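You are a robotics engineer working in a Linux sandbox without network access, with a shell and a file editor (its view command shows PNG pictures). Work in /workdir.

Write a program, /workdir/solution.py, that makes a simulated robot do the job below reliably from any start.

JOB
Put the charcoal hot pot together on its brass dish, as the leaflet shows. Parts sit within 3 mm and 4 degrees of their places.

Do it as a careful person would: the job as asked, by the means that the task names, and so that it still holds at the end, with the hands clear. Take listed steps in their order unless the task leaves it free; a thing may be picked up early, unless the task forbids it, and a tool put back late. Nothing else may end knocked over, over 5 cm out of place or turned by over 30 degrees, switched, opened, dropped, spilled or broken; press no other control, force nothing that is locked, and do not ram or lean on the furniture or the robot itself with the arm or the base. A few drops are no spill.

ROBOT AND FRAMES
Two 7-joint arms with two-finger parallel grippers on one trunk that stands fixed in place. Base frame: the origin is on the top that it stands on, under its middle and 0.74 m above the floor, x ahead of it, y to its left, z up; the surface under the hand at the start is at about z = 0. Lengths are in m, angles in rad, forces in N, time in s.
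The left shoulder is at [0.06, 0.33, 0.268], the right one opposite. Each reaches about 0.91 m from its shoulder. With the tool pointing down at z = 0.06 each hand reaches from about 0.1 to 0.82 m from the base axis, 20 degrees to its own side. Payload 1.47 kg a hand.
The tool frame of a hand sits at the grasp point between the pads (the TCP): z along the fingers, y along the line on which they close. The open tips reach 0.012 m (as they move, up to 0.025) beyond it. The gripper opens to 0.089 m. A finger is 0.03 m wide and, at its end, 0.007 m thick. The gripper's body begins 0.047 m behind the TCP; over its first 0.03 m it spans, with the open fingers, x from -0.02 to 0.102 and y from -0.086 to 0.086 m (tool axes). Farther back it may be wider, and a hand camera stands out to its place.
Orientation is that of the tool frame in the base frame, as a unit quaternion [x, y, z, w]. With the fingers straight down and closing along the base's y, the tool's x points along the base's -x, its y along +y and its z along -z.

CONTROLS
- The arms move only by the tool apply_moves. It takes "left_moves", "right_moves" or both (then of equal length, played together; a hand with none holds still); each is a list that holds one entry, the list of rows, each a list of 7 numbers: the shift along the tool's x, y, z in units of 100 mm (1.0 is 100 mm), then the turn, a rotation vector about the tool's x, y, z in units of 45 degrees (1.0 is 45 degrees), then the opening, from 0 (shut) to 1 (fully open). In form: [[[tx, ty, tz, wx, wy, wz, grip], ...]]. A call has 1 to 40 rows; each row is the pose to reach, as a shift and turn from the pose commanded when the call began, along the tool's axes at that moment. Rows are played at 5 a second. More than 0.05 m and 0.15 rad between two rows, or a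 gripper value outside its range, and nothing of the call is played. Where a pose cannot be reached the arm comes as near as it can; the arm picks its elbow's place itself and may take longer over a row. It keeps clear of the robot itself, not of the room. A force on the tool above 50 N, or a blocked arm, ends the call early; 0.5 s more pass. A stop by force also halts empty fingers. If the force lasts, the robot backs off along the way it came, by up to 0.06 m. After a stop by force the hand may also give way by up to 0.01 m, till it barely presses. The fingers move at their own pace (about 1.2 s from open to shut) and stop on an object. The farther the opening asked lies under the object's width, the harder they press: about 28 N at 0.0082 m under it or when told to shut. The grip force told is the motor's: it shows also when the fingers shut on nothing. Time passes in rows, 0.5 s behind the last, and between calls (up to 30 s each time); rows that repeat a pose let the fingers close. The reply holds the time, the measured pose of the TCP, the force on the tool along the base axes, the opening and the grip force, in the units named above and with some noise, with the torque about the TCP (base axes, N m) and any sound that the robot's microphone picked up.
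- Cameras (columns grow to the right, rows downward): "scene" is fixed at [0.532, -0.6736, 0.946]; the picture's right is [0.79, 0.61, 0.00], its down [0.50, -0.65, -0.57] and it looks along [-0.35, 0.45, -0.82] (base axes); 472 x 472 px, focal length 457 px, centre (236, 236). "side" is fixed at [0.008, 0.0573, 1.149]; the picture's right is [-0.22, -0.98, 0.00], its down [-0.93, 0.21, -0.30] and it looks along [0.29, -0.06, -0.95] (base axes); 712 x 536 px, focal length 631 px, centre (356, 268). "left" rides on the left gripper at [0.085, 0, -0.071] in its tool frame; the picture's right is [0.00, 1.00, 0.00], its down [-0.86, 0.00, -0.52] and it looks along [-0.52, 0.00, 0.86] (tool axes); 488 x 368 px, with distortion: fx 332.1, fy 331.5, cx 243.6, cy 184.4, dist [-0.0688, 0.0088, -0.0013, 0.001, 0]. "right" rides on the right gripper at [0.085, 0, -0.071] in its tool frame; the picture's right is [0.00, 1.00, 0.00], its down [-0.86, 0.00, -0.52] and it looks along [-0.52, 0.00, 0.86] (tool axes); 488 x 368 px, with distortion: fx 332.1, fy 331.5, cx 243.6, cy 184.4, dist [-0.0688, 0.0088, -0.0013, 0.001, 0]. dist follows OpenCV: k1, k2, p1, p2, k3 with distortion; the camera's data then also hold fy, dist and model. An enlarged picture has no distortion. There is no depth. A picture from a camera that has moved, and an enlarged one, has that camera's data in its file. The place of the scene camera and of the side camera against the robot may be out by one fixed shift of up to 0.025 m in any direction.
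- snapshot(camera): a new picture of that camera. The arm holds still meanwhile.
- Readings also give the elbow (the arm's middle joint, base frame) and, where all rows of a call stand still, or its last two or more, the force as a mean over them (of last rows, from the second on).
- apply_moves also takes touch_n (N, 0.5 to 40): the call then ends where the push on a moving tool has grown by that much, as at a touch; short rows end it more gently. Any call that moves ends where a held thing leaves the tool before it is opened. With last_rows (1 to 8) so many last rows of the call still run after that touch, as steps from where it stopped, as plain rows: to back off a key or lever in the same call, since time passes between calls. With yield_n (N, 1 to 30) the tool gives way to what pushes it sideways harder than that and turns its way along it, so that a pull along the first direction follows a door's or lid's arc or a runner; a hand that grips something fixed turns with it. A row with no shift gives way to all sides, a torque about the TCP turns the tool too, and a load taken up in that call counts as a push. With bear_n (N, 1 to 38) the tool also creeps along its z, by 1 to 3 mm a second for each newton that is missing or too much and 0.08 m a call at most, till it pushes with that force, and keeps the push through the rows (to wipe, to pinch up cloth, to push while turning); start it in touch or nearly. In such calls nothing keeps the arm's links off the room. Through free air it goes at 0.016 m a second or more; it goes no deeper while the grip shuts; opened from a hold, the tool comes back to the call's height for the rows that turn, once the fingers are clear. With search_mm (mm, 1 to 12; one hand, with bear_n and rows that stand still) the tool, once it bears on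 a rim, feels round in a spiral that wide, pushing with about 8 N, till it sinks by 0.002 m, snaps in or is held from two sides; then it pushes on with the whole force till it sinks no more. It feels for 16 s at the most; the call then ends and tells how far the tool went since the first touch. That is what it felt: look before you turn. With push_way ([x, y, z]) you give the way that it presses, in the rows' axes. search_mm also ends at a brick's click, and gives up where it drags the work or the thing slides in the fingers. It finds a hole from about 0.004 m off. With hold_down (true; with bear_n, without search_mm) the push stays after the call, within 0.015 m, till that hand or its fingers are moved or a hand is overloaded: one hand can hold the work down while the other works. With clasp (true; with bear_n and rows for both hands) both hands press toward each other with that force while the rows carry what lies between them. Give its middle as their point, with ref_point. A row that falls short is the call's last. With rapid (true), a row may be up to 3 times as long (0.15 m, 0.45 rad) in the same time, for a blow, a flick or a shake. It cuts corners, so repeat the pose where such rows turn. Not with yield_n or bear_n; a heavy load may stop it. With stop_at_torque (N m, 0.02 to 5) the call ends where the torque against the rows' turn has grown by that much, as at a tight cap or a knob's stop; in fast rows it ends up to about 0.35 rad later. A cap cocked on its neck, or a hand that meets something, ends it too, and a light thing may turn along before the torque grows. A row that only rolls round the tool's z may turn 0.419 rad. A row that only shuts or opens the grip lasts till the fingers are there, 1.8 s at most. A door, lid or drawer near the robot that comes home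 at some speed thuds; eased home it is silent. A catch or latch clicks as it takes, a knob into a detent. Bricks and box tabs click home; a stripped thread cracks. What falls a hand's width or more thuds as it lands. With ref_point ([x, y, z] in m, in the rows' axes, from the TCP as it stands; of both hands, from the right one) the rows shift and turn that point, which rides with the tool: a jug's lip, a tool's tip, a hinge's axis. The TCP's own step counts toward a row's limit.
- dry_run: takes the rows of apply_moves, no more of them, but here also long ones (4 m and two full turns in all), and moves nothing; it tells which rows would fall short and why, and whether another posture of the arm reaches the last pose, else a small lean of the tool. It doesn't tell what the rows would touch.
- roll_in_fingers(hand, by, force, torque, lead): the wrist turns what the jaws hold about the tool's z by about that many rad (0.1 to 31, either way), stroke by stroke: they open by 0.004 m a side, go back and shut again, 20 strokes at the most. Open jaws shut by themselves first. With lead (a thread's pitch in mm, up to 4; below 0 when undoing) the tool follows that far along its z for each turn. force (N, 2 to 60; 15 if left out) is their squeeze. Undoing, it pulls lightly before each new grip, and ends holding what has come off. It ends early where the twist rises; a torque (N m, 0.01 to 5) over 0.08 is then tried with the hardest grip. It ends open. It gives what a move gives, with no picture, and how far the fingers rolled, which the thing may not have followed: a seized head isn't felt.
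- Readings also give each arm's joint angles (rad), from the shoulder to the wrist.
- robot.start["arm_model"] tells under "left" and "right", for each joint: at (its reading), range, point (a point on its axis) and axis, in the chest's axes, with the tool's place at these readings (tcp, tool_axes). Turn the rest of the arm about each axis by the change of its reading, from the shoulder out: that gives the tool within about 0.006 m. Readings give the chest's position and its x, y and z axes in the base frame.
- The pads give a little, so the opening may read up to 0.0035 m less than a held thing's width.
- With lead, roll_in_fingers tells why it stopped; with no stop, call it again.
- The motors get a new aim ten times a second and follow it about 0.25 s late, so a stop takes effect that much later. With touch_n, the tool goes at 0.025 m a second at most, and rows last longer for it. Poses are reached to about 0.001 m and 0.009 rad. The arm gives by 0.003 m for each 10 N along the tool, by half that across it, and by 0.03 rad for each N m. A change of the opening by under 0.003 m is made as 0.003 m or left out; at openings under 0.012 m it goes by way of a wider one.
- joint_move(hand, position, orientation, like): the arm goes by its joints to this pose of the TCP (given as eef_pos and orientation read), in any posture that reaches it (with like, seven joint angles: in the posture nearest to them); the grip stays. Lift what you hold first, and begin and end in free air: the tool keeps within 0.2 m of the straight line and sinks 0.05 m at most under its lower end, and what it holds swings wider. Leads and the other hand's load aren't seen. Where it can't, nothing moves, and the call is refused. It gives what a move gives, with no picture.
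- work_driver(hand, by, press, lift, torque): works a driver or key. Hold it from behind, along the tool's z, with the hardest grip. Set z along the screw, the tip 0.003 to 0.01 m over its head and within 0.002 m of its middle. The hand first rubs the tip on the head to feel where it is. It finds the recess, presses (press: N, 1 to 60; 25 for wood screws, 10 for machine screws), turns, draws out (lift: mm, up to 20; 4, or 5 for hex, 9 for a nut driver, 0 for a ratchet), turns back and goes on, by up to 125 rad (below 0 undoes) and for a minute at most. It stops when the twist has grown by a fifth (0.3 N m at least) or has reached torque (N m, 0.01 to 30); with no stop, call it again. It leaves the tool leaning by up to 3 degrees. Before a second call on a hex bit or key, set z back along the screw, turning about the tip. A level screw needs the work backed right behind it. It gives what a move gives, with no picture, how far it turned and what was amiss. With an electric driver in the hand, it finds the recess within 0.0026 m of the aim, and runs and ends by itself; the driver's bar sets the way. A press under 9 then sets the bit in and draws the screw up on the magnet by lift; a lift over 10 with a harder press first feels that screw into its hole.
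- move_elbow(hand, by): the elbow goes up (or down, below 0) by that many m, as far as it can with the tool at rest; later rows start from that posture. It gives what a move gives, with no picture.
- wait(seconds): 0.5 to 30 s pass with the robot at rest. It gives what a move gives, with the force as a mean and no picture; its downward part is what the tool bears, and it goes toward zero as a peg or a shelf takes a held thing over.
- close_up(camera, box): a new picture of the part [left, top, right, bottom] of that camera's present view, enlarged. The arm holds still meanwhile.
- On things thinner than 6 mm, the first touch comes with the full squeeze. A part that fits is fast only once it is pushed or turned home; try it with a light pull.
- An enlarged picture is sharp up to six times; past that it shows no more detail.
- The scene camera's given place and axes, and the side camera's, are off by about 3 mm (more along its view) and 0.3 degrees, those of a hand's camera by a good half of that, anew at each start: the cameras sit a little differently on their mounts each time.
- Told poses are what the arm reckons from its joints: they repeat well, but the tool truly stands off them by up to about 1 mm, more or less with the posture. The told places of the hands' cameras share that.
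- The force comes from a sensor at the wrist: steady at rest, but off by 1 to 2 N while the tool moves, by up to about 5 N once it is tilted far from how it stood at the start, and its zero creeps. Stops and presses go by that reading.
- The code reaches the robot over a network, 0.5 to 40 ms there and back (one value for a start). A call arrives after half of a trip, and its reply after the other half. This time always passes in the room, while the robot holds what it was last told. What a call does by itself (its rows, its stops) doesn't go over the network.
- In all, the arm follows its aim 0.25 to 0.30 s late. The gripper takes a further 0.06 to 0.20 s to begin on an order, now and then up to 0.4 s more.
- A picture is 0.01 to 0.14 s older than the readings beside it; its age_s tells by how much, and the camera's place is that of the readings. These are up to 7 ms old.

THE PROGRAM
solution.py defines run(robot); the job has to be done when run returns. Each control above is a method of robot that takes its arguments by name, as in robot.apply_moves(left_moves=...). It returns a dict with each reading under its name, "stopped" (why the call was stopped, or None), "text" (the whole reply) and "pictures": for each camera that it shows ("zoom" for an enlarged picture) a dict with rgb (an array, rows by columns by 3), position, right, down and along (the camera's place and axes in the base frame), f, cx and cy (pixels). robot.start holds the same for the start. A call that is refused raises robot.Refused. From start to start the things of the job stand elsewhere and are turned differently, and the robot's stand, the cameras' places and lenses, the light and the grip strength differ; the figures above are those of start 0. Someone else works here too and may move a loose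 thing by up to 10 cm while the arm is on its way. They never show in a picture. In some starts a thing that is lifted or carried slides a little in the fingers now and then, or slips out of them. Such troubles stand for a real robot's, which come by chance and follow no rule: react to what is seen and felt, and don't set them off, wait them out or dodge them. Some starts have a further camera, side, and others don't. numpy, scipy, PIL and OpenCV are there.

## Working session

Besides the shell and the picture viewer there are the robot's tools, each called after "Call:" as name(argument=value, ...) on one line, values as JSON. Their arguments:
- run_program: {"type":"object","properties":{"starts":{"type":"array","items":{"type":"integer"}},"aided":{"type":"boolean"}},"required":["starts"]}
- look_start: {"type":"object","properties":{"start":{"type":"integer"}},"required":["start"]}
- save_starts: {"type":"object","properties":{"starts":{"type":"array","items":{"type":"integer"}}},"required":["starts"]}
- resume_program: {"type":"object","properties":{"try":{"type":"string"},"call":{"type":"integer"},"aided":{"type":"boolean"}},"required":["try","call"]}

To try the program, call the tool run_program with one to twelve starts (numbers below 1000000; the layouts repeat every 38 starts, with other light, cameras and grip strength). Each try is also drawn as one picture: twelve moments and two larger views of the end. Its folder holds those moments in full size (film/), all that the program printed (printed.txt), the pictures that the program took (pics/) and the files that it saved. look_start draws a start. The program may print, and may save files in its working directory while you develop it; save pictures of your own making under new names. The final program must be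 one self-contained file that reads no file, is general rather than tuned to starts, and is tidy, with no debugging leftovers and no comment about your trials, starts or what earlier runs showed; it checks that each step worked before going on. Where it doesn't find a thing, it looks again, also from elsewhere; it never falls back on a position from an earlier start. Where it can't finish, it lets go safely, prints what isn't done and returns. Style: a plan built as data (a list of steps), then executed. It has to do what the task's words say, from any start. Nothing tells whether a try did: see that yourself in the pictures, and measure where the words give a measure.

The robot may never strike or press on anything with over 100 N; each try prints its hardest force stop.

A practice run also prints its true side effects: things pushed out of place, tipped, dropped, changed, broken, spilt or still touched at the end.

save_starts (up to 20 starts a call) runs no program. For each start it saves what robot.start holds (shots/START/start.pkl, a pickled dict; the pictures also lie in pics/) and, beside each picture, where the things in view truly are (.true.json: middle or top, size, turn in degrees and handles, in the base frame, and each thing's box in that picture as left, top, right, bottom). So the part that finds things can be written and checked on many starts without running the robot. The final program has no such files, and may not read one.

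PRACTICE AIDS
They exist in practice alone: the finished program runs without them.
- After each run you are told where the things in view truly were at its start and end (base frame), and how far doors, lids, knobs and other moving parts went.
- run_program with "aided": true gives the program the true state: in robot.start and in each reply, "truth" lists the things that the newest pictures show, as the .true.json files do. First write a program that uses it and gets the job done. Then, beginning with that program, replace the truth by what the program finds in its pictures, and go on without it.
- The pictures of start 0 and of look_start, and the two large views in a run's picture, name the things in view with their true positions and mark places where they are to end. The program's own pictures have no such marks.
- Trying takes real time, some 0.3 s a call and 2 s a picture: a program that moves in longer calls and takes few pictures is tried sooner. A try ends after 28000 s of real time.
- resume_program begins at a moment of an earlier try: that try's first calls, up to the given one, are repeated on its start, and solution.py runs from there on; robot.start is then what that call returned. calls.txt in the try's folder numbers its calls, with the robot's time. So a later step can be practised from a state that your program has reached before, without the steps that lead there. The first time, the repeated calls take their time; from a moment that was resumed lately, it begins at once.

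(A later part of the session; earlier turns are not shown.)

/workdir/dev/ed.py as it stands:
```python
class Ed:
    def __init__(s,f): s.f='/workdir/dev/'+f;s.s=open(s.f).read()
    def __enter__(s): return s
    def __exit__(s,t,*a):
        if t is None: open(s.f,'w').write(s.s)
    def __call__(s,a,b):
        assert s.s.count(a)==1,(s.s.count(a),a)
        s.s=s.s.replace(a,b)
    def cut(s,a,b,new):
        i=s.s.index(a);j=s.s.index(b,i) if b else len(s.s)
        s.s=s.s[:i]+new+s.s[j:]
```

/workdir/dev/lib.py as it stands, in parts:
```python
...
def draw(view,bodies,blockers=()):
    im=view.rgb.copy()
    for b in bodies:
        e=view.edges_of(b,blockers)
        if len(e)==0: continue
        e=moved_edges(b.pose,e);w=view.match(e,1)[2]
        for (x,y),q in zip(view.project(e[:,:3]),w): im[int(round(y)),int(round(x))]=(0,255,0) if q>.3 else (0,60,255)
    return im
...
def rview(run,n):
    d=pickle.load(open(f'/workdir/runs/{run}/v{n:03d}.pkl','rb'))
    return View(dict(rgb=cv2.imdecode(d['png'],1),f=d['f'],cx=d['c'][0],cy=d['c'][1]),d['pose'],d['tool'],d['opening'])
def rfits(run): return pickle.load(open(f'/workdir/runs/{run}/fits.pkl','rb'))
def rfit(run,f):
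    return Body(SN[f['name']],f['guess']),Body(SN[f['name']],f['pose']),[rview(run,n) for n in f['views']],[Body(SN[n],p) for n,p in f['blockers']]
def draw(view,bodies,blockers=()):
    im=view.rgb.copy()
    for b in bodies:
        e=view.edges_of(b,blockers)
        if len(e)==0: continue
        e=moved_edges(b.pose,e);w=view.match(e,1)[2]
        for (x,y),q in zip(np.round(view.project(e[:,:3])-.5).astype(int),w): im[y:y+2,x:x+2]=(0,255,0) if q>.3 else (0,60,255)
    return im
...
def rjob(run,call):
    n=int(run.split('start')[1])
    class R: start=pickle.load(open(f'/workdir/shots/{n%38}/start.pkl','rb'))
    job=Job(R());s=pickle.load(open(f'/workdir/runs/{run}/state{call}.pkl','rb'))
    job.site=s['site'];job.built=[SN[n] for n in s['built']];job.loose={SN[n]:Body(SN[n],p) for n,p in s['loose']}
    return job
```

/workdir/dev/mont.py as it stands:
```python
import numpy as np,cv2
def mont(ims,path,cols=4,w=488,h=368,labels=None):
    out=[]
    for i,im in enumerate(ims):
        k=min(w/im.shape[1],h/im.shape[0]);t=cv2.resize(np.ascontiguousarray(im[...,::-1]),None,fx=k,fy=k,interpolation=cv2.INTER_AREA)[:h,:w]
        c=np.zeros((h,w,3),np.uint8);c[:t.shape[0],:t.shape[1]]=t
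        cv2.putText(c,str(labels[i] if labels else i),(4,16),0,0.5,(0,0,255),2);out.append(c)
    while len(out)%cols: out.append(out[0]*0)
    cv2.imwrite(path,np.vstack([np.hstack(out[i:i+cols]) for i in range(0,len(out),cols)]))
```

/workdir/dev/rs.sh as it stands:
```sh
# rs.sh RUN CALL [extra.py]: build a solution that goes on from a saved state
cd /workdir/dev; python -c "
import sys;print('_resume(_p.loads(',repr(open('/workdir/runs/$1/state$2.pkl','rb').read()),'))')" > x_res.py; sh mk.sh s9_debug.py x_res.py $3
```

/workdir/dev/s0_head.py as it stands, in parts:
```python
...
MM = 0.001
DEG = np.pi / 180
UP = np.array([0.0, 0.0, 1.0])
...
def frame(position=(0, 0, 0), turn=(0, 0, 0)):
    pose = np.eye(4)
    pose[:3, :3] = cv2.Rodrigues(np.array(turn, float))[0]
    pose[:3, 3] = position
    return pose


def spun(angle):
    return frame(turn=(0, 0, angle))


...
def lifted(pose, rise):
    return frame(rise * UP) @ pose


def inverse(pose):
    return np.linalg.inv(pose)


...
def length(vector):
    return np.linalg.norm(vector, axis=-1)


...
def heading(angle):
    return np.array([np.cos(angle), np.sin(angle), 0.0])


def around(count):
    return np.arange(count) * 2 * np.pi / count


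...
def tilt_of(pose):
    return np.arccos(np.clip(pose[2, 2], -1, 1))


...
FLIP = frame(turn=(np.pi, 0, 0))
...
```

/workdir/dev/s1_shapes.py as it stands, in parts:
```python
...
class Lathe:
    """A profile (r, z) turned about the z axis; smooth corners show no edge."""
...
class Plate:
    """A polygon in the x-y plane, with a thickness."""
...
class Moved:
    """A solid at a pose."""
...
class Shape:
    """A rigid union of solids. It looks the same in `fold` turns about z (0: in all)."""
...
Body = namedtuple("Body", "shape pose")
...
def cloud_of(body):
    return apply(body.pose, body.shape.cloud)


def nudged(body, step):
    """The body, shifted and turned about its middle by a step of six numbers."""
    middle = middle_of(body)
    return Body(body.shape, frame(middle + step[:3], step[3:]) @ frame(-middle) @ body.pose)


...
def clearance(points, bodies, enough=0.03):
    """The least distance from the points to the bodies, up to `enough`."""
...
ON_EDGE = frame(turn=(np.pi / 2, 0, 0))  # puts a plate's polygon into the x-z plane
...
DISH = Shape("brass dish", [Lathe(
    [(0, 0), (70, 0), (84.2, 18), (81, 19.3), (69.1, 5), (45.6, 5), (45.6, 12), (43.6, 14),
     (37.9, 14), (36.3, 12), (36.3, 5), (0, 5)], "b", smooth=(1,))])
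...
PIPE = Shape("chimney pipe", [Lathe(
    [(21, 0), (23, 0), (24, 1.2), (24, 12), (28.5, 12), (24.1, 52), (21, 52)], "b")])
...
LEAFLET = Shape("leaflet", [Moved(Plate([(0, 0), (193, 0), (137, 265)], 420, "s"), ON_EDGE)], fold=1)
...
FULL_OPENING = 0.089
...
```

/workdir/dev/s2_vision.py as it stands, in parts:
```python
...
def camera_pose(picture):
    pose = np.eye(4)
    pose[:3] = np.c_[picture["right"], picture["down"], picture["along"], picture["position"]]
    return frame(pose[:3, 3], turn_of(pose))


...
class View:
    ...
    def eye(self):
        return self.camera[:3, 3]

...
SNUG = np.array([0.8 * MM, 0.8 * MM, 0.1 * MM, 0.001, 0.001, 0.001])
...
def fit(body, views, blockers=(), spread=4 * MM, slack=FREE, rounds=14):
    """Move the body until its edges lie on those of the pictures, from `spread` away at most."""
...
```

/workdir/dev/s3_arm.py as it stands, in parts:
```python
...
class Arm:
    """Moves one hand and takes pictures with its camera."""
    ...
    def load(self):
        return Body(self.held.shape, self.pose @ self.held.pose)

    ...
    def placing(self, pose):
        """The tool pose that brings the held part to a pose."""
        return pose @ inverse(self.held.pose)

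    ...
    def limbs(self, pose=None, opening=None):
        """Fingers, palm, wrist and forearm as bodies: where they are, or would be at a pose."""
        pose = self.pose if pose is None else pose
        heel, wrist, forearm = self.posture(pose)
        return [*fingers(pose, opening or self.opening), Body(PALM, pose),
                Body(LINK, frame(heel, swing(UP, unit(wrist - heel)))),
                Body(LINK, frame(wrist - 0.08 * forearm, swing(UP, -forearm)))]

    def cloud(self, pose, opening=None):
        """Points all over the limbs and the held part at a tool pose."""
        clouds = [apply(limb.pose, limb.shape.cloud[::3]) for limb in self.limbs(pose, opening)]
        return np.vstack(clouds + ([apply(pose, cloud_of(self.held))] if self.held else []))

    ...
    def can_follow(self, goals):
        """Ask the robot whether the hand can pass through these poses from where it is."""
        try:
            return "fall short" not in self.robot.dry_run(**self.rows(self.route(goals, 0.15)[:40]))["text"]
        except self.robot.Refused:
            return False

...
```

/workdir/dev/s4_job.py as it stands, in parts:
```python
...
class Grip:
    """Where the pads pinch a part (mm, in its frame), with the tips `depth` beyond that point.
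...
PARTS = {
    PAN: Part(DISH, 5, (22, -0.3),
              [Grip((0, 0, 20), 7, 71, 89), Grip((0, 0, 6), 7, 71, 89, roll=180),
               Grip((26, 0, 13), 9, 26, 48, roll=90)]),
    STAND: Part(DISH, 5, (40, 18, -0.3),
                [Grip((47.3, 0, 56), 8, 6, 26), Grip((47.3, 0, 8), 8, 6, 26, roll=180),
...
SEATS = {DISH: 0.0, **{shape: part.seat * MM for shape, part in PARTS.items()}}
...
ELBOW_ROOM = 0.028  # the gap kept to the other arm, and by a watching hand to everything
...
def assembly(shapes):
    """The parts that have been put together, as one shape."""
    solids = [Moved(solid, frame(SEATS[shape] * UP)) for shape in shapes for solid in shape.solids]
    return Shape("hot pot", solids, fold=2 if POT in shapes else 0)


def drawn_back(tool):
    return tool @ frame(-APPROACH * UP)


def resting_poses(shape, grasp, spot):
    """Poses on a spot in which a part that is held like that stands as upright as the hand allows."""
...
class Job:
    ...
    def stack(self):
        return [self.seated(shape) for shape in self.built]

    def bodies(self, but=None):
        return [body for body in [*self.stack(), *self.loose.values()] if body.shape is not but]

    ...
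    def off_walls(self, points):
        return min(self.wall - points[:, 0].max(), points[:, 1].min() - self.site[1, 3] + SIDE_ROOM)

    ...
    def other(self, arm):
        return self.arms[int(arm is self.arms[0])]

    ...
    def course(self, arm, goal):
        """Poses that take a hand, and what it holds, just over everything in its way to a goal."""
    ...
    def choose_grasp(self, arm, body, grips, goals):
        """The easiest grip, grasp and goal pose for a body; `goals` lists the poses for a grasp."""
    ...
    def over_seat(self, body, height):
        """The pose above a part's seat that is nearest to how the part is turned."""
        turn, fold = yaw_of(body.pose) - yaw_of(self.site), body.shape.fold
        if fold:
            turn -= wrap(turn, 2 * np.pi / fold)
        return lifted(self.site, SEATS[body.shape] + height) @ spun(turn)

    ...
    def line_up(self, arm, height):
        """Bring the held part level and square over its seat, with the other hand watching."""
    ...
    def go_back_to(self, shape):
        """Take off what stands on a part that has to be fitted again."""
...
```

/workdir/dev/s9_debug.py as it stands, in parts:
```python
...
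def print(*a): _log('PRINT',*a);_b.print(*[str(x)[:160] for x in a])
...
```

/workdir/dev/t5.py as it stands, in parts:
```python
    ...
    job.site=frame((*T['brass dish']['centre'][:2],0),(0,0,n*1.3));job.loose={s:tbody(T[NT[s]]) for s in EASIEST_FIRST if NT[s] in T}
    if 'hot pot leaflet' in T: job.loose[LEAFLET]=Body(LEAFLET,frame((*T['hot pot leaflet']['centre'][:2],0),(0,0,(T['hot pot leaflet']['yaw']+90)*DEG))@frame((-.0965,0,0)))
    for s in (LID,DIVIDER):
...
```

View /workdir/dev/m.png

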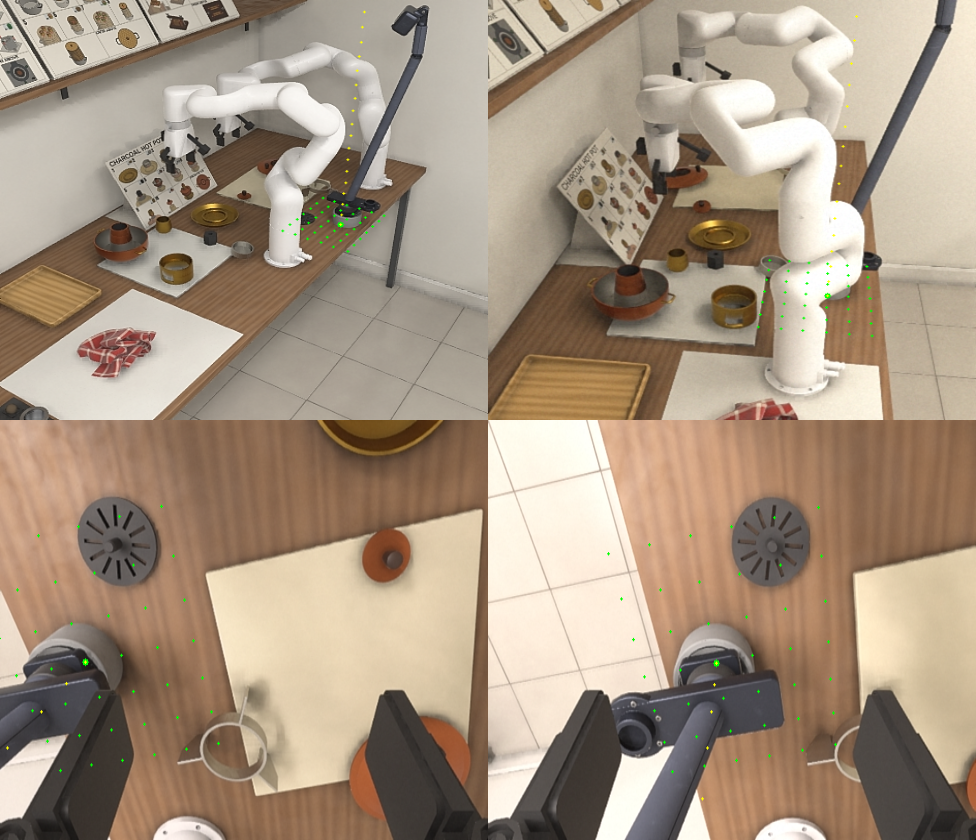

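```bash
cd /workdir/dev; cat > x16.py <<'E'
from lib import *
S={n:pickle.load(open(f'../shots/{n}/start.pkl','rb')) for n in (13,20)}
def ray(n,u,v):
    P=S[n]['pictures']['scene'];C=camera_pose(P);h,w=P['rgb'].shape[:2]
    return C[:3,3],C[:3,:3]@np.array([(u*w/488-P['cx'])/P['f'],(v*h/420-P['cy'])/P['f'],1])
for n,pts in ((13,[(0,108),(150,57)]),(20,[(0,92),(100,31)])):
    for p in pts:
        o,d=ray(n,*p);print(n,o.round(2),[(x,round(o[2]+d[2]*(x-o[0])/d[0],3)) for x in (.5,.55,.6,.65,.7)])
for p in [(350,198),(414,56),(423,15),(328,198),(378,205)]:
    o,d=ray(13,*p);print((o-d*o[1]/d[1]).round(3))
for p in [(375,205),(458,28)]:
    o,d=ray(20,*p);print((o-d*o[1]/d[1]).round(3))
print(S[13]['arm_model']['left'])
E
python x16.py
```

```text
13 [-0.8   1.81  1.34] [(0.5, np.float64(0.71)), (0.55, np.float64(0.686)), (0.6, np.float64(0.661)), (0.65, np.float64(0.637)), (0.7, np.float64(0.613))]
13 [-0.8   1.81  1.34] [(0.5, np.float64(0.704)), (0.55, np.float64(0.68)), (0.6, np.float64(0.656)), (0.65, np.float64(0.631)), (0.7, np.float64(0.607))]
20 [0.05 1.28 1.02] [(0.5, np.float64(0.715)), (0.55, np.float64(0.681)), (0.6, np.float64(0.647)), (0.65, np.float64(0.613)), (0.7, np.float64(0.58))]
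20 [0.05 1.28 1.02] [(0.5, np.float64(0.71)), (0.55, np.float64(0.676)), (0.6, np.float64(0.641)), (0.65, np.float64(0.607)), (0.7, np.float64(0.573))]
[-0.025  0.     0.136]
[-0.167  0.     0.731]
[-0.174  0.     0.863]
[0.057 0.    0.108]
[-0.127  0.     0.139]
[-0.057 -0.     0.293]
[-0.162  0.     0.73 ]
{'at': [-0.77842, -0.53878, 0.35465, 2.16456, 0.17942, 1.48859, 2.65587], 'range': [[-3.05433, 3.05433], [-2.02458, 2.05949], [-3.05433, 3.05433], [-0.05236, 3.15905], [-3.05433, 3.05433], [-1.65806, 3.10669], [-3.05433, 3.05433]], 'point': [[0.06, 0.33, 0.0], [0.06, 0.33, 0.0], [-0.0471, 0.2244, 0.2515], [-0.0042, 0.2411, 0.2768], [0.3097, 0.391, 0.3249], [0.3097, 0.391, 0.3249], [0.377, 0.4265, 0.2279]], 'axis': [[0.0, 0.0, -1.0], [-0.7021, 0.712, 0.0], [0.3654, 0.3603, -0.8583], [-0.4462, 0.877, 0.1782], [-0.8816, -0.465, 0.0815], [-0.4665, 0.8845, 0.0003], [-0.0003, -0.0006, 1.0]], 'slides': [False, False, False, False, False, False, False], 'tcp': [0.377, 0.4266, 0.0781], 'tool_axes': [[-1.0, 0.0004, -0.0003], [0.0004, 1.0, 0.0006], [0.0003, 0.0006, -1.0]]}
```

```bash
cd /workdir/dev && python - <<'E'
from ed import Ed
with Ed('s1_shapes.py') as e:
    e("""LINK = Shape("link of an arm", [Lathe([(0, -60), (52, -60), (52, 150), (0, 150)], "s")])
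""","""LINK = Shape("link of an arm", [Lathe([(0, -60), (52, -60), (52, 150), (0, 150)], "s")])
COLUMN = Shape("column of an arm, with room for its shoulder to turn", [Lathe(
    [(0, -268), (63, -268), (63, -100), (120, -100), (120, 300), (0, 300)], "s")])
MAST = Shape("camera mast", [Moved(Plate(polygon, width, "d"), ON_EDGE) for polygon, width in (
    ([(-60, 0), (55, 0), (60, 140), (-60, 140)], 100),
    ([(-45, 140), (-5, 140), (-145, 730), (-185, 730)], 40))], fold=1)
""")
with Ed('s4_job.py') as e:
    e("""        self.loose = {}
""","""        self.loose = {}
        self.fixtures = {MAST: Body(MAST, np.eye(4))}
""")
    e("""        return [body for body in [*self.stack(), *self.loose.values()] if body.shape is not but]
""","""        known = [*self.stack(), *self.loose.values(), *self.fixtures.values()]
        return [body for body in known if body.shape is not but]
""")
    e("""        \"\"\"The arm on whose side of the site a point lies; for the site itself, the nearer arm.\"\"\"
        aside = point[1] - self.site[1, 3]
        return self.arms[int((aside if abs(aside) > 0.05 else point[1]) < 0)]
""","""        \"\"\"The arm on whose side of the site a point lies, unless it lies at the other's foot.\"\"\"
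        aside, nearer = point[1] - self.site[1, 3], self.arms[int(point[1] < 0)]
        if abs(aside) < 0.05 or length((point - nearer.shoulder)[:2]) < 0.28:
            return nearer
        return self.arms[int(aside < 0)]
""")
    e("clearance(points, self.bodies() + self.other(arm).limbs()) > ELBOW_ROOM)","clearance(points, [*self.bodies(), *other.limbs(), other.column]) > ELBOW_ROOM)")
    e("""        points = arm.cloud(pose, FULL_OPENING)
""","""        points, other = arm.cloud(pose, FULL_OPENING), self.other(arm)
""")
    e("""    def travel(self, arm, goal):
""","""    def can_travel(self, arm, goal, *onward):
        return arm.can_follow([*self.course(arm, goal)[1::3], goal, *onward])

    def travel(self, arm, goal):
""")
    e("if not arm.can_follow(self.course(arm, pose)[1::3] + [pose]):","if not self.can_travel(arm, pose):")
    e("""            if arm.can_follow([drawn_back(tool), tool, lifted(tool, 0.06),
                               lifted(goal @ grasp, 0.06), goal @ grasp]):
""","""            if self.can_travel(arm, drawn_back(tool), tool, lifted(tool, 0.06),
                               lifted(goal @ grasp, 0.06), goal @ grasp):
""")
    e("""        whole, others = assembly(tuple(self.built) or (DISH,)), list(self.loose.values())
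""","""        whole = assembly(tuple(self.built) or (DISH,))
        others = [*self.loose.values(), *self.fixtures.values()]
""")
    e("self.loose[LEAFLET], self.wall =","self.fixtures[LEAFLET], self.wall =")
    e("room = min(clearance(points, bodies, 0.02), self.off_walls(points))","room = min(clearance(points, [*bodies, self.other(arm).column], 0.02), self.off_walls(points))")
    e("key=lambda arm: -arm.side * (arm.pose[1, 3] - self.site[1, 3])","key=lambda arm: arm.side * (arm.pose[1, 3] - self.site[1, 3])")
with Ed('s9_debug.py') as e:
    e("        if LEAFLET in job.loose: job.wall=cloud_of(job.loose[LEAFLET])[:,0].max()+.01","        if LEAFLET in job.loose: job.fixtures[LEAFLET]=job.loose.pop(LEAFLET);job.wall=cloud_of(job.fixtures[LEAFLET])[:,0].max()+.01")
    e("for s,b in job.loose.items()]","for s,b in {**job.loose,**job.fixtures}.items() if s is not MAST]")
with Ed('lib.py') as e:
    e("LINK,LEAFLET]}","LINK,LEAFLET,MAST]}")
    e("    return job","    job.fixtures[LEAFLET]=job.loose.pop(LEAFLET);job.wall=cloud_of(job.fixtures[LEAFLET])[:,0].max()+.01\n    return job")
E
cd ../runs; awk '/STEP fit the chimney/,/STEP fit the damper/' 024_start77/log.txt | grep -v -E "fit#|park|grip" | cut -c1-150 | head -24; echo; awk '/TEST DROP ring/,/STEP fit the chimney/' 024_start41/log.txt | grep -v -E "park|grip|dry|cannot" | cut -c1-160 | head -36
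```

```text
 725.2 c373 STEP fit the chimney pipe
 738.4 c381  located chimney pipe [488.7 302.1  10.5] tilt 0.2 yaw 0.0 [488.8 302.1  36.5]
 738.4 c382  grasp left pitch 0 [ 0.43 -0.07  0.06  0.24  0.    0.  ] [ 0.37 -0.61  0.21  0.09 -0.    0.  ] tilt 0
 748.3 c386   feel None left [-0.1  0.1 -0.2] F [-0.6, 0.5, 0.2] None
 757.5 c393   relate chimney pipe [ 1.7 -0.3 21.9] tilt 0.4 yaw -90.3
 763.0 c395   feel None left [ 0.5 -0.7 -8.7] F [-1.2, 0.1, -0.6] stopped in row 8 (left hand): the force on the tool changed 
 764.1 c398   relate chimney pipe [-0.6 -0.4 23.3] tilt 0.4 yaw -90.8
 769.7 c400   feel None left [-0.  -0.2 -9.9] F [-0.5, 0.2, -0.7] stopped in row 8 (left hand): the force on the tool changed 
 770.9 c403   relate chimney pipe [ 0.5  1.1 21.9] tilt 0.4 yaw -91.2
 776.2 c405   feel None left [  0.2   0.3 -11. ] F [-0.8, 0.4, 0.5] stopped in row 7 (left hand): the force on the tool changed 
 777.1 c408   relate chimney pipe [-0.6 -0.4 21.1] tilt 0.5 yaw -91.5
 782.6 c410   feel None left [-0.1 -0.7 -9.2] F [-0.8, 0.7, -0.5] stopped in row 8 (left hand): the force on the tool changed 
 783.8 c411 PRINT fit the chimney pipe: the chimney pipe does not go down
 793.5 c415   feel None left [  0.3   0.2 -15.3] F [-0.9, 0.3, 0.0] stopped in row 13 (left hand): the force on the tool changed
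 797.6 c417   feel None left [ 0.1 -0.  -0.6] F [-0.8, -0.2, 0.2] None
 833.0 c435  located chimney pipe [488.3 300.9  10. ] tilt 0.1 yaw 0.3 [488.3 300.8  36. ]
 842.6 c440   relate ring lid [ 0.5 -1.9  0.1] tilt 0.2 yaw 0.7
 842.6 c441  grasp left pitch 0 [ 0.43 -0.07  0.06 -0.45  0.    0.  ] [ 0.37 -0.61  0.21 -0.1  -0.    0.  ] tilt 0
 859.1 c446   feel None left [ 0.5 -0.4  0. ] F [-0.8, -0.2, 0.2] None
 868.6 c453   relate chimney pipe [ 1.5  1.7 22.4] tilt 0.4 yaw -60.4
 876.0 c455   feel None left [-0.2 -0.  -0.2] F [-0.6, 0.2, -0.6] None
 880.2 c457   feel None left [0.3 0.1 0.2] F [-0.5, -0.4, 0.1] None
 889.2 c463   relate chimney pipe [0.3 0.5 0.1] tilt 0.5 yaw -61.1
 889.2 c463   relate ring lid [ 0.7 -1.6  0.3] tilt 0.1 yaw 0.6

 743.5 c398 PRINT fit the ring lid: TEST DROP ring lid at [ 0.016 -0.079  0.199]
 749.5 c401   feel None left [ 0.1  0.4 -0.1] F [0.2, 0.2, -0.2] None
 768.5 c409    fit#128 copper pot ['l111'] q 0.74 n 563 moved [-0.1  0.3  0. ] [0.  0.  0.1] 0.7s
 776.4 c415    fit#129 ring lid ['r112', 'r113'] q 0.13 n 416 moved [0.1 0.6 0. ] [ 5.2 -0.9 -1.1] 2.9s
 776.4 c415    fit#130 ring lid ['r112', 'r113'] q 0.07 n 727 moved [-0.4  7.2 -5.8] [-2.8 -7.7 -2.7] 4.0s
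 790.2 c421   sweep ring lid [(0.29, [384.0, -262.0, 32.0], 11)]
 790.2 c421   sweep ring lid [(0.31, [405.0, -242.0, 89.0], 91), (0.28, [418.0, -290.0, 80.0], 118), (0.27, [430.0, -244.0, 93.0], 89)]
 810.3 c427    fit#131 ring lid ['r116', 'r117'] q 0.19 n 201 moved [-0.2 -1.4  1.5] [ 4.7 -9.4 -0.9] 2.8s
 810.3 c427    fit#132 ring lid ['r116', 'r117'] q 0.17 n 444 moved [-4.2  3.8  0.8] [ 0.6  2.3 -1.4] 3.9s
 823.2 c433    fit#133 ring lid ['r118', 'r119'] q 0.26 n 592 moved [-2.1 -1.7  0.4] [-2.1 -5.6  2.4] 6.4s
 823.2 c433    fit#134 ring lid ['r118', 'r119'] q 0.25 n 612 moved [-1.   0.5  0.4] [ 0.4 -3.4 -2.9] 5.9s
 823.2 c433    fit#135 ring lid ['r118', 'r119'] q 0.12 n 581 moved [-0.7 -1.4  0.2] [-1.3 10.1  0.1] 5.7s
 856.1 c439    fit#136 ring lid ['r120'] q 0.20 n 640 moved [0.1 0.3 1.5] [-0.4 11.8 -1.5] 3.7s
 856.1 c439    fit#137 ring lid ['r120'] q 0.21 n 595 moved [-5.1  2.4 -8.8] [-1.3  2.2  2.5] 3.8s
 856.1 c439    fit#138 ring lid ['r120'] q 0.32 n 484 moved [ 5.4 -6.8 16. ] [12.3 -1.3 -2.7] 2.6s
 882.5 c449   sweep ring lid [(0.23, [418.0, -199.0, 165.0], 2), (0.22, [393.0, -236.0, 122.0], 1), (0.22, [433.0, -201.0, 165.0], 3)]
 882.5 c449   sweep ring lid [(0.39, [399.0, -267.0, 88.0], 90), (0.37, [399.0, -231.0, 95.0], 88), (0.36, [444.0, -243.0, 89.0], 91)]
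 904.5 c455    fit#139 ring lid ['r123', 'r124'] q 0.15 n 864 moved [-1.2 -0.9 -7.9] [-0.7 -1.3 -0.3] 3.4s
 904.5 c455    fit#140 ring lid ['r123', 'r124'] q 0.12 n 1311 moved [ 1.6  6.  -6.1] [10.7 -3.2  4.8] 4.6s
 919.0 c461    fit#141 ring lid ['r125', 'r126'] q 0.23 n 668 moved [ 2.8 -5.  -4. ] [2.3 4.4 0.5] 4.1s
 919.0 c461    fit#142 ring lid ['r125', 'r126'] q 0.22 n 738 moved [-2.2 -7.3 -5.8] [-0.4  1.   0.4] 4.4s
 919.0 c461    fit#143 ring lid ['r125', 'r126'] q 0.21 n 658 moved [2.  0.6 0.8] [ -1.4 -14.7   1.9] 3.9s
 919.0 c461    fit#144 ring lid ['r125', 'r126'] q 0.22 n 689 moved [ 0.2 -1.1 -0.2] [-1.2  0.7 -0.2] 4.9s
 919.0 c461    fit#145 ring lid ['r125', 'r126'] q 0.19 n 830 moved [-2.4  0.7 -4.7] [-8.  10.4  0.6] 5.4s
 947.6 c467    fit#146 ring lid ['r127', 'r128'] q 0.25 n 616 moved [ 0.6 -7.4 -1.3] [-2.6  3.9 -0.1] 3.8s
 947.6 c467    fit#147 ring lid ['r127', 'r128'] q 0.15 n 754 moved [ 1.5 -4.3  5.3] [ 0.8  8.5 -0.8] 4.2s
 947.6 c467    fit#148 ring lid ['r127', 'r128'] q 0.11 n 710 moved [ 1.4 -2.4 -7.2] [-9.9 -0.2 -0.5] 4.1s
 947.6 c467    fit#149 ring lid ['r127', 'r128'] q 0.15 n 670 moved [ 0.9  4.8 -0.1] [-0.9 -4.   0. ] 3.7s
 992.2 c483   sweep ring lid [(0.26, [382.0, -252.0, 36.0], 4), (0.24, [386.0, -265.0, 30.0], 7), (0.2, [374.0, -205.0, 29.0], 3)]
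 992.2 c483   sweep ring lid [(0.29, [400.0, -310.0, 94.0], 66), (0.25, [411.0, -243.0, 88.0], 91), (0.25, [390.0, -282.0, 78.0], 116)]
1026.6 c492    fit#150 ring lid ['r135', 'r136'] q 0.17 n 192 moved [ 1.1 -7.   1.8] [ 8.8  4.4 11.1] 2.6s
1026.6 c492    fit#151 ring lid ['r135', 'r136'] q 0.19 n 496 moved [-2.9 -0.9 -2.4] [ 3.   3.4 -0.5] 3.7s
1039.6 c498    fit#152 ring lid ['r137', 'r138'] q 0.22 n 853 moved [0.3 9.  0.6] [ 4.6 -0.7  0.1] 3.1s
1039.6 c498    fit#153 ring lid ['r137', 'r138'] q 0.18 n 1156 moved [ 1.   8.2 -1.1] [  1.9 -13.9   3.5] 3.6s
1052.1 c504    fit#154 ring lid ['r139', 'r140'] q 0.27 n 558 moved [-5.3  0.6 -0.2] [0.9 0.1 1.1] 4.1s
1052.1 c504    fit#155 ring lid ['r139', 'r140'] q 0.16 n 634 moved [2.  7.  5.4] [ 2.  -0.5  0.8] 4.0s
```

```bash
cd /workdir/dev && python - <<'E'
from ed import Ed
with Ed('s3_arm.py') as e:
    e("""        self.asked_opening = FULL_OPENING
""","""        self.column = Body(COLUMN, frame(self.shoulder))
        self.asked_opening = FULL_OPENING
""")
with Ed('s4_job.py') as e:
    e("self.offsets = {DISH: np.zeros(2)}  # how far each fitted part is off the dish's axis","self.offsets = dict.fromkeys(SEATS, 0 * UP)  # how far the fitted parts are off the dish's axis")
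    e("""        return Body(shape, lifted(self.site, SEATS[shape]))
""","""        return Body(shape, frame(self.offsets[shape] + SEATS[shape] * UP) @ self.site)
""")
    e("return frame(seen.pose[:3, 3] * (1, 1, 0), yaw * UP)","return frame(seen.pose[:3, 3] * (1, 1, 0) - self.offsets[shape], yaw * UP)")
    e("""                below = fit(Body(base, lifted(site, SEATS[base])), [view], blockers, 1.5 * MM, SNUG)
""","""                below = Body(base, frame(self.offsets[base] + SEATS[base] * UP) @ site)
                below = fit(below, [view], blockers, 1.5 * MM, SNUG)
""")
    e("""        step = np.linalg.solve(firmness, pull)
        step[:2] += self.offsets[base] / 2
        on_site = inverse(self.site) @ nudged(body, step).pose
""","""        on_site = inverse(self.site) @ nudged(body, np.linalg.solve(firmness, pull)).pose
""")
    e("""        Its seat is taken to be halfway between its base's axis and the dish's, lest errors add up.
""","")
    e("""        \"\"\"The pose above a part's seat that is nearest to how the part is turned.\"\"\"
""","""        \"\"\"The pose above a part's seat that is nearest to how the part is turned.

        It lies halfway between the axes of the part's base and of the dish, lest errors add up.
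        \"\"\"
""")
    e("""        return lifted(self.site, SEATS[body.shape] + height) @ spun(turn)
""","""        offset = self.offsets[PARTS[body.shape].base] / 2
        return frame(offset + (SEATS[body.shape] + height) * UP) @ self.site @ spun(turn)
""")
    e("""        self.offsets[shape] = (body.pose - self.site)[:2, 3] + self.offsets[PARTS[shape].base] / 2
""","""        self.note_offset(body)
""")
    e("""            self.go_back_to(shape)

""","""            self.go_back_to(shape)
        self.note_offset(body)

    def note_offset(self, body):
        self.offsets[body.shape] = (body.pose - self.site)[:3, 3] * (1, 1, 0)

""")
    e("""            for _ in range(4):
                self.line_up(arm, halt)
                start, goal = arm.pose, arm.placing(self.over_seat(arm.load(), below))
""","""            for aside in [0 * UP] + [MM * heading(angle) for angle in around(3)]:
                self.line_up(arm, halt)
                start, goal = arm.pose, frame(aside) @ arm.placing(self.over_seat(arm.load(), below))
""")
E
grep -E "located ring|located damper|located chimney|located broth" ../runs/024_start{41,63,61,60}/log.txt | cut -c9-150 | awk '!(/chimney/ && ++n>4)'; cat > x17.py <<'E'
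from lib import *
from PIL import Image
ims=[rview('024_start41',n).rgb for n in (111,114)]
F=[f for f in rfits('024_start63') if f['name']=='chimney pipe' and f['q']>.5][-1]
g,b,vs,bl=rfit('024_start63',F);ims+=[draw(vs[0],[b],bl),rview('024_start63',F['views'][0]-2).rgb]
Image.fromarray(np.vstack([np.hstack([cv2.resize(i,(488,368)) for i in ims[k:k+2]]) for k in (0,2)])).save('m.png')
E
python x17.py
```

```text
024_start41/log.txt: 641.5 c349  located broth divider [ 189.7 -562.     5.6] tilt 7.3 yaw -4.9 [ 187.3 -560.5   28.4]
024_start41/log.txt: 716.4 c387  located ring lid [ 470.3 -540.9   10.3] tilt 0.4 yaw 15.3 [ 470.2 -541.    31.5]
024_start41/log.txt:1406.2 c635  located ring lid [ 404.3 -271.2   84.4] tilt 79.6 yaw 135.7 [ 400.2 -291.6   88.3]
024_start41/log.txt:1502.1 c680  located chimney pipe [482.   16.8  10.7] tilt 0.1 yaw -0.0 [482.   16.8  36.7]
024_start41/log.txt:1571.4 c724  located damper cap [ 444.5 -326.3    6.6] tilt 20.7 yaw 0.1 [ 444.7 -320.5   21.8]
024_start41/log.txt:1643.5 c764  located damper cap [ 360.4 -423.3   10.3] tilt 0.4 yaw -0.1 [ 360.4 -423.4   26.6]
024_start63/log.txt: 576.2 c315  located broth divider [ 190.6 -556.2    5.2] tilt 7.5 yaw 60.5 [ 188.2 -557.9   28. ]
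024_start63/log.txt: 675.9 c360  located broth divider [ 266.1 -208.1   47.2] tilt 179.5 yaw 7.6 [ 265.9 -208.2   24.2]
024_start63/log.txt: 732.4 c384  located broth divider [ 265.7 -208.2   46.8] tilt 179.4 yaw 33.8 [ 265.6 -208.5   23.8]
024_start63/log.txt: 843.3 c430  located broth divider [ 268.5 -440.8   40.9] tilt 68.5 yaw -0.2 [ 287.1 -430.3   49.3]
024_start63/log.txt: 893.8 c453  located broth divider [ 268.5 -440.6   41.1] tilt 68.5 yaw -0.2 [ 287.2 -430.    49.6]
024_start63/log.txt: 972.2 c484  located broth divider [ 295.6 -541.7   10.5] tilt 0.7 yaw -150.1 [ 295.8 -541.9   33.5]
024_start63/log.txt:1062.9 c523  located ring lid [ 524.7 -530.1    9.3] tilt 6.4 yaw 14.2 [ 527.1 -530.1   30.4]
024_start63/log.txt:1135.6 c557  located chimney pipe [425.3  29.8  10.5] tilt 0.1 yaw -0.0 [425.3  29.9  36.5]
024_start63/log.txt:1207.0 c596  located chimney pipe [ 495.9 -100.    28.9] tilt 96.2 yaw 8.7 [ 519.9 -109.6   26.1]
024_start63/log.txt:1254.5 c618  located chimney pipe [ 495.8 -100.    28.7] tilt 96.2 yaw 8.6 [ 519.8 -109.6   25.9]
024_start61/log.txt: 477.0 c263  located broth divider [ 222.5 -642.6    4.8] tilt 7.8 yaw 26.2 [ 223.9 -645.4   27.6]
024_start61/log.txt: 566.9 c304  located broth divider [ 267.5 -305.7    5. ] tilt 7.4 yaw 33.0 [ 268.9 -303.1   27.8]
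024_start61/log.txt: 658.5 c343  located ring lid [ 480.1 -551.4   10.3] tilt 0.2 yaw 85.9 [ 480.1 -551.4   31.6]
024_start61/log.txt: 740.3 c383  located ring lid [ 366.8 -324.6   63.1] tilt 41.6 yaw 31.4 [ 367.5 -338.7   79. ]
024_start61/log.txt:1044.5 c523  located damper cap [ 280.4 -462.7   36.8] tilt 130.1 yaw -39.1 [ 285.2 -451.2   26.4]
024_start61/log.txt:1086.0 c544  located damper cap [ 280.5 -462.8   36.7] tilt 130.1 yaw -36.6 [ 285.2 -451.4   26.2]
024_start61/log.txt:1175.8 c587  located damper cap [ 414.2 -562.3   10.7] tilt 0.1 yaw -0.3 [ 414.2 -562.3   26.9]
024_start60/log.txt: 666.9 c366  located broth divider [ 198.4 -490.3    5. ] tilt 7.2 yaw 50.4 [ 195.8 -491.4   27.8]
024_start60/log.txt: 746.6 c406  located broth divider [ 340.7 -204.    53.3] tilt 174.1 yaw 22.4 [ 340.7 -206.4   30.5]
024_start60/log.txt: 790.0 c428  located broth divider [ 340.6 -203.8   53.4] tilt 174.1 yaw 24.4 [ 340.7 -206.1   30.6]
024_start60/log.txt: 882.0 c471  located broth divider [ 241.1 -486.5   40.9] tilt 68.7 yaw -0.2 [ 222.6 -475.7   49.3]
024_start60/log.txt: 932.6 c494  located broth divider [ 241.1 -486.5   41. ] tilt 68.7 yaw -0.2 [ 222.6 -475.7   49.4]
024_start60/log.txt:1003.3 c523  located broth divider [ 273.5 -319.9   11. ] tilt 0.3 yaw -90.1 [ 273.6 -319.9   34. ]
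024_start60/log.txt:1096.2 c566  located ring lid [ 438.5 -443.8   10.5] tilt 0.1 yaw 80.8 [ 438.5 -443.8   31.8]
024_start60/log.txt:1224.1 c631  located damper cap [ 418.4 -273.9   10.4] tilt 0.0 yaw 0.0 [ 418.4 -273.9   26.6]
```

View /workdir/dev/m.png

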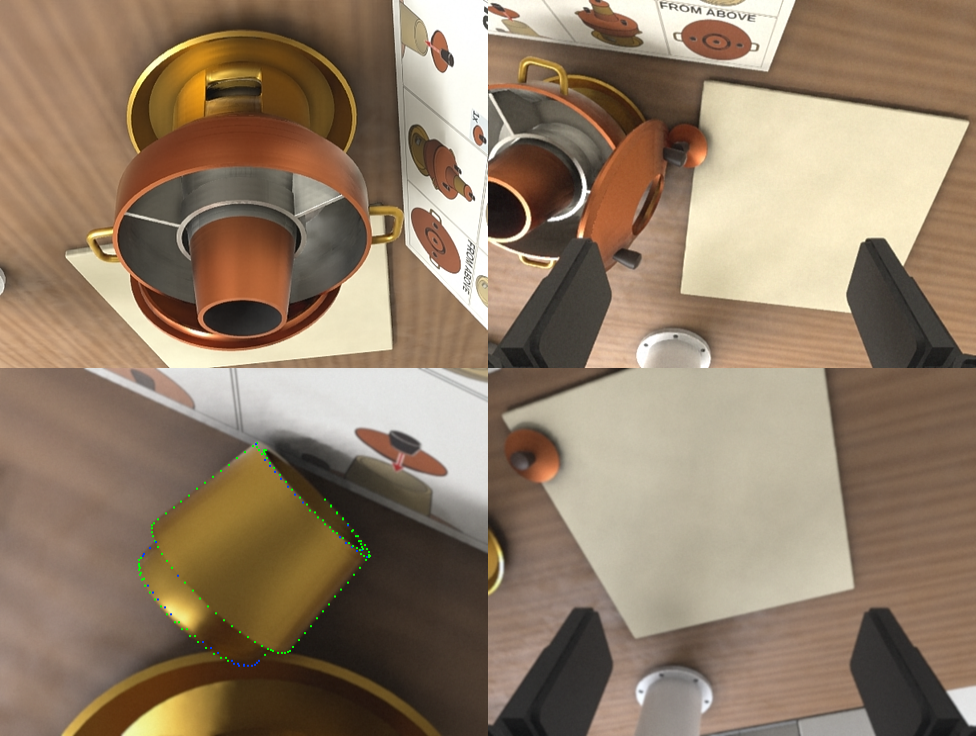

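```bash
cd /workdir/dev && cat > x18.py <<'E'
from lib import *
Arm.can_follow=lambda *a:True
run='024_start63';call=int([l for l in open(f'/workdir/runs/{run}/log.txt') if 'STEP fit the chim' in l][0].split()[1][1:]);print(call)
job=rjob(run,call)
F=[f for f in rfits(run) if f['name']=='chimney pipe' and f['q']>.5][-1];p=F['pose']
for g in (Grip((0,0,37),7,52,64),Grip((0,0,26),7,54,66),Grip((0,0,26),7,54,66,roll=180),Grip((0,0,18),7,56,68)):
  for arm in job.arms:
    spot=job.site[:3,3]+(-.04,.27*arm.side,0)
    t=time.time();c=job.choose_grasp(arm,Body(PIPE,p),[g],lambda g:resting_poses(PIPE,g,spot))
    print(g.place[2,3],arm.name,f'{tilt_of(p@c[1]@FLIP)/DEG:.0f}/{tilt_of(c[2]@c[1]@FLIP)/DEG:.0f}->{tilt_of(c[2])/DEG:.0f} {time.time()-t:.0f}s' if c else 'none')
E
python x18.py
```

```text
549
0.037 left none
0.037 right none
0.026000000000000002 left none
0.026000000000000002 right none
0.026000000000000002 left none
0.026000000000000002 right none
0.018000000000000002 left none
0.018000000000000002 right none
```

```bash
cd /workdir/dev && python - <<'E'
from ed import Ed
with Ed('s9_debug.py') as e:
    e("job.offsets={p:s.get('offsets',{}).get(p.name,np.zeros(2)) for p in job.built}","job.offsets.update({N[n]:np.r_[o[:2],0] for n,o in s.get('offsets',{}).items()})")
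E
sed -i 's/job.loose\[LEAFLET\]=/job.fixtures[LEAFLET]=/' t4.py t5.py; (python t4.py 0 1 2 3 4 5 6 7 8 9 10 11 12 > o1.txt &  python t4.py 13 14 15 16 17 18 19 20 21 22 23 24 25 > o2.txt; wait); cat o1.txt o2.txt; sh rs.sh 024_start89 210
```

```text
0 [ 0.39 -0.05] 13 rows 1894 arm gap 34 ['cal:strainl4'] 16
1 [0.36 0.12] 14 rows 1770 arm gap 46 [] 16
2 [ 0.28 -0.16] 13 rows 1857 arm gap 44 ['cal:strainr6'] 16
3 [ 0.43 -0.2 ] 13 rows 1803 arm gap 71 ['cal:strainr8'] 18
4 [ 0.39 -0.2 ] 13 rows 1806 arm gap 63 [] 15
5 [0.38 0.  ] 15 rows 1839 arm gap 43 [] 12
6 [ 0.4  -0.16] 13 rows 1894 arm gap 36 ['cal:strainr3'] 14
7 [ 0.4  -0.05] 13 rows 1831 arm gap 55 ['cal:strainl3'] 12
8 [ 0.41 -0.05] 13 rows 1797 arm gap 34 [] 13
9 [ 0.36 -0.17] 13 rows 1865 arm gap 51 [] 11
10 [ 0.31 -0.21] 13 rows 1822 arm gap 67 ['cal:strainr3'] 11
11 [ 0.41 -0.16] 13 rows 1815 arm gap 34 [] 11
12 [ 0.32 -0.15] 13 rows 1849 arm gap 46 [] 12
13 [0.4  0.23] 13 rows 1845 arm gap 62 ['cal:strainl3'] 14
14 [ 0.4  -0.17] 13 rows 1834 arm gap 38 [] 13
15 [ 0.38 -0.08] 13 rows 1849 arm gap 52 [] 20
16 [ 0.34 -0.08] 13 rows 1837 arm gap 34 ['cal:strainr3'] 16
17 [ 0.34 -0.06] 13 rows 1874 arm gap 49 ['cal:strainl3'] 13
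18 [ 0.42 -0.16] 13 rows 1791 arm gap 71 [] 13
19 [ 0.36 -0.08] 13 rows 1849 arm gap 34 ['cal:strainr3'] 13
20 [ 0.3  -0.22] 13 rows 1814 arm gap 68 [] 11
21 [ 0.38 -0.14] 13 rows 1861 arm gap 56 ['cal:strainr4'] 12
22 [ 0.36 -0.08] 13 rows 1845 arm gap 42 [] 12
23 [ 0.33 -0.19] 13 rows 1785 arm gap 66 [] 11
24 [ 0.4  -0.07] 13 rows 1827 arm gap 35 ['cal:strainr6'] 12
25 [ 0.41 -0.15] 13 rows 1813 arm gap 64 ['cal:strainr6'] 11
1793 ../solution.py
```

Call:
resume_program(try="024_start89", call=263, aided=true)

```text
start 89: the program ran to its end; ended at 967 s after 251 calls; force stops 0; side effects: none; picture: runs/025_start89/film.png
truly, at the start (base frame, m): brass dish middle [0.4, 0.234, 0.01], turned -1.0 degrees; ash pan middle [0.182, 0.385, 0.019], turned 176.0 degrees; brass fire stand middle [0.272, 0.609, 0.041], turned -176.0 degrees; iron grate middle [0.137, 0.072, 0.015], turned 135.0 degrees; charcoal briquette middle [0.304, 0.391, 0.03], turned -155.0 degrees; copper hot pot middle [0.501, 0.6, 0.07], turned 173.0 degrees; broth divider middle [0.192, -0.14, 0.031], turned -143.0 degrees; copper ring lid middle [0.42, -0.236, 0.032], turned 67.0 degrees; chimney pipe middle [0.485, 0.412, 0.036], turned 147.0 degrees; damper cap middle [0.393, 0.056, 0.027], turned -26.0 degrees; white board middle [0.363, 0.54, 0.005], turned -90.0 degrees; hot pot leaflet middle [0.638, 0.23, 0.133], turned -90.0 degrees; cream board middle [0.347, -0.081, 0.005], turned -89.0 degrees
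truly, at the end (base frame, m): brass dish middle [0.4, 0.234, 0.01], turned -1.0 degrees; ash pan middle [0.4, 0.234, 0.018], turned 85.0 degrees; brass fire stand middle [0.4, 0.234, 0.036], turned 125.0 degrees; iron grate middle [0.4, 0.234, 0.06], turned -175.0 degrees; charcoal briquette middle [0.399, 0.234, 0.071], turned -176.0 degrees; copper hot pot middle [0.4, 0.234, 0.117], turned 124.0 degrees; broth divider middle [0.385, 0.223, 0.094], turned 125.0 degrees; copper ring lid middle [0.4, 0.233, 0.141], turned 124.0 degrees; chimney pipe middle [0.4, 0.234, 0.191], turned 120.0 degrees; damper cap middle [0.4, 0.234, 0.227], turned 130.0 degrees; cream board middle [0.347, -0.081, 0.005], turned -89.0 degrees; white board middle [0.363, 0.54, 0.005], turned -90.0 degrees; bamboo tray middle [0.528, 0.9, 0.011], turned -90.0 degrees
The hot pot is put together.
robot 967s real 1064s cpu 115s pics 73
```

```bash
cd /workdir/runs/025_start89; awk '/STEP fit the iron/,/STEP fit the charcoal/' log.txt | grep -v -E "fit#" | cut -c1-170 | head -24; grep -E "DONE" log.txt | cut -c1-170; grep -c -E "STOP|SHORT" log.txt
```

```text
 488.0 c0 STEP fit the iron grate
 520.6 c18   sweep iron grate [(0.86, [91.0, 125.0, 16.0], 0)]
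 520.6 c18   sweep iron grate [(0.44, [90.0, 110.0, 12.0], 175), (0.4, [97.0, 115.0, 34.0], 24), (0.38, [90.0, 119.0, 13.0], 154)]
 533.2 c25  located iron grate [ 90.8 124.5   1.2] tilt 0.3 yaw 14.9 [ 90.8 124.5  16.2]
 533.2 c26  grasp left pitch 0 [ 0.21 -1.42  0.04  0.11 -0.    0.  ] [ 0.35 -0.27  0.08 -0.17 -0.    0.  ] tilt 0
 545.4 c27   grip left 0.036 0.0361
 551.8 c30   feel None left [ 0.2 -0.   0.4] F [0.0, -0.3, 0.6] None
 553.5 c31   grip left 0 0.0123
 562.1 c37   relate iron grate [-0.   0.3 31.7] tilt 0.3 yaw -60.0
 570.2 c39   feel None left [-0.5  0.4 -0.5] F [-0.4, -0.2, 0.1] None
 571.6 c40   grip left 0.0193 0.0196
 574.3 c41   feel None left [ 0.3 -0.3 -0.3] F [-0.3, 0.3, 0.2] None
 583.3 c47   relate iron grate [ 0.1 -0.6  0.1] tilt 0.0 yaw -59.9
 583.3 c47  DONE iron grate site [400.1 233.9   0. ] tilt 0.0 yaw 124.5 window 124.5 offset [0.4 0.4 0. ]
 583.3 c47  TRUE dish[0, 0, 10]y-1t0 pan[0, 0, 18]y85t0 stand[0, 0, 36]y125t0 grate[0, 0, 60]y-175t0
 583.3 c47 STEP fit the charcoal briquette
 583.3 c47  DONE iron grate site [400.1 233.9   0. ] tilt 0.0 yaw 124.5 window 124.5 offset [0.4 0.4 0. ]
 632.0 c77  DONE charcoal briquette site [400.  233.8   0. ] tilt 0.0 yaw 124.5 window 124.5 offset [-0.6 -0.1  0. ]
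 692.6 c110  DONE copper pot site [400.2 233.9   0. ] tilt 0.0 yaw 124.5 window 124.5 offset [0.1 0.4 0. ]
 765.6 c148  DONE broth divider site [399.9 233.6   0. ] tilt 0.0 yaw 124.5 window 124.5 offset [0.  0.3 0. ]
 832.4 c182  DONE ring lid site [400.1 233.4   0. ] tilt 0.0 yaw 124.4 window 124.5 offset [ 0.2 -0.2  0. ]
 881.2 c211  DONE chimney pipe site [400.2 233.5   0. ] tilt 0.0 yaw 124.4 window 124.5 offset [ 0.1 -0.2  0. ]
 950.0 c245  DONE damper cap site [400.1 233.8   0. ] tilt 0.0 yaw 124.5 window 124.5 offset [0.3 0.7 0. ]
0
```

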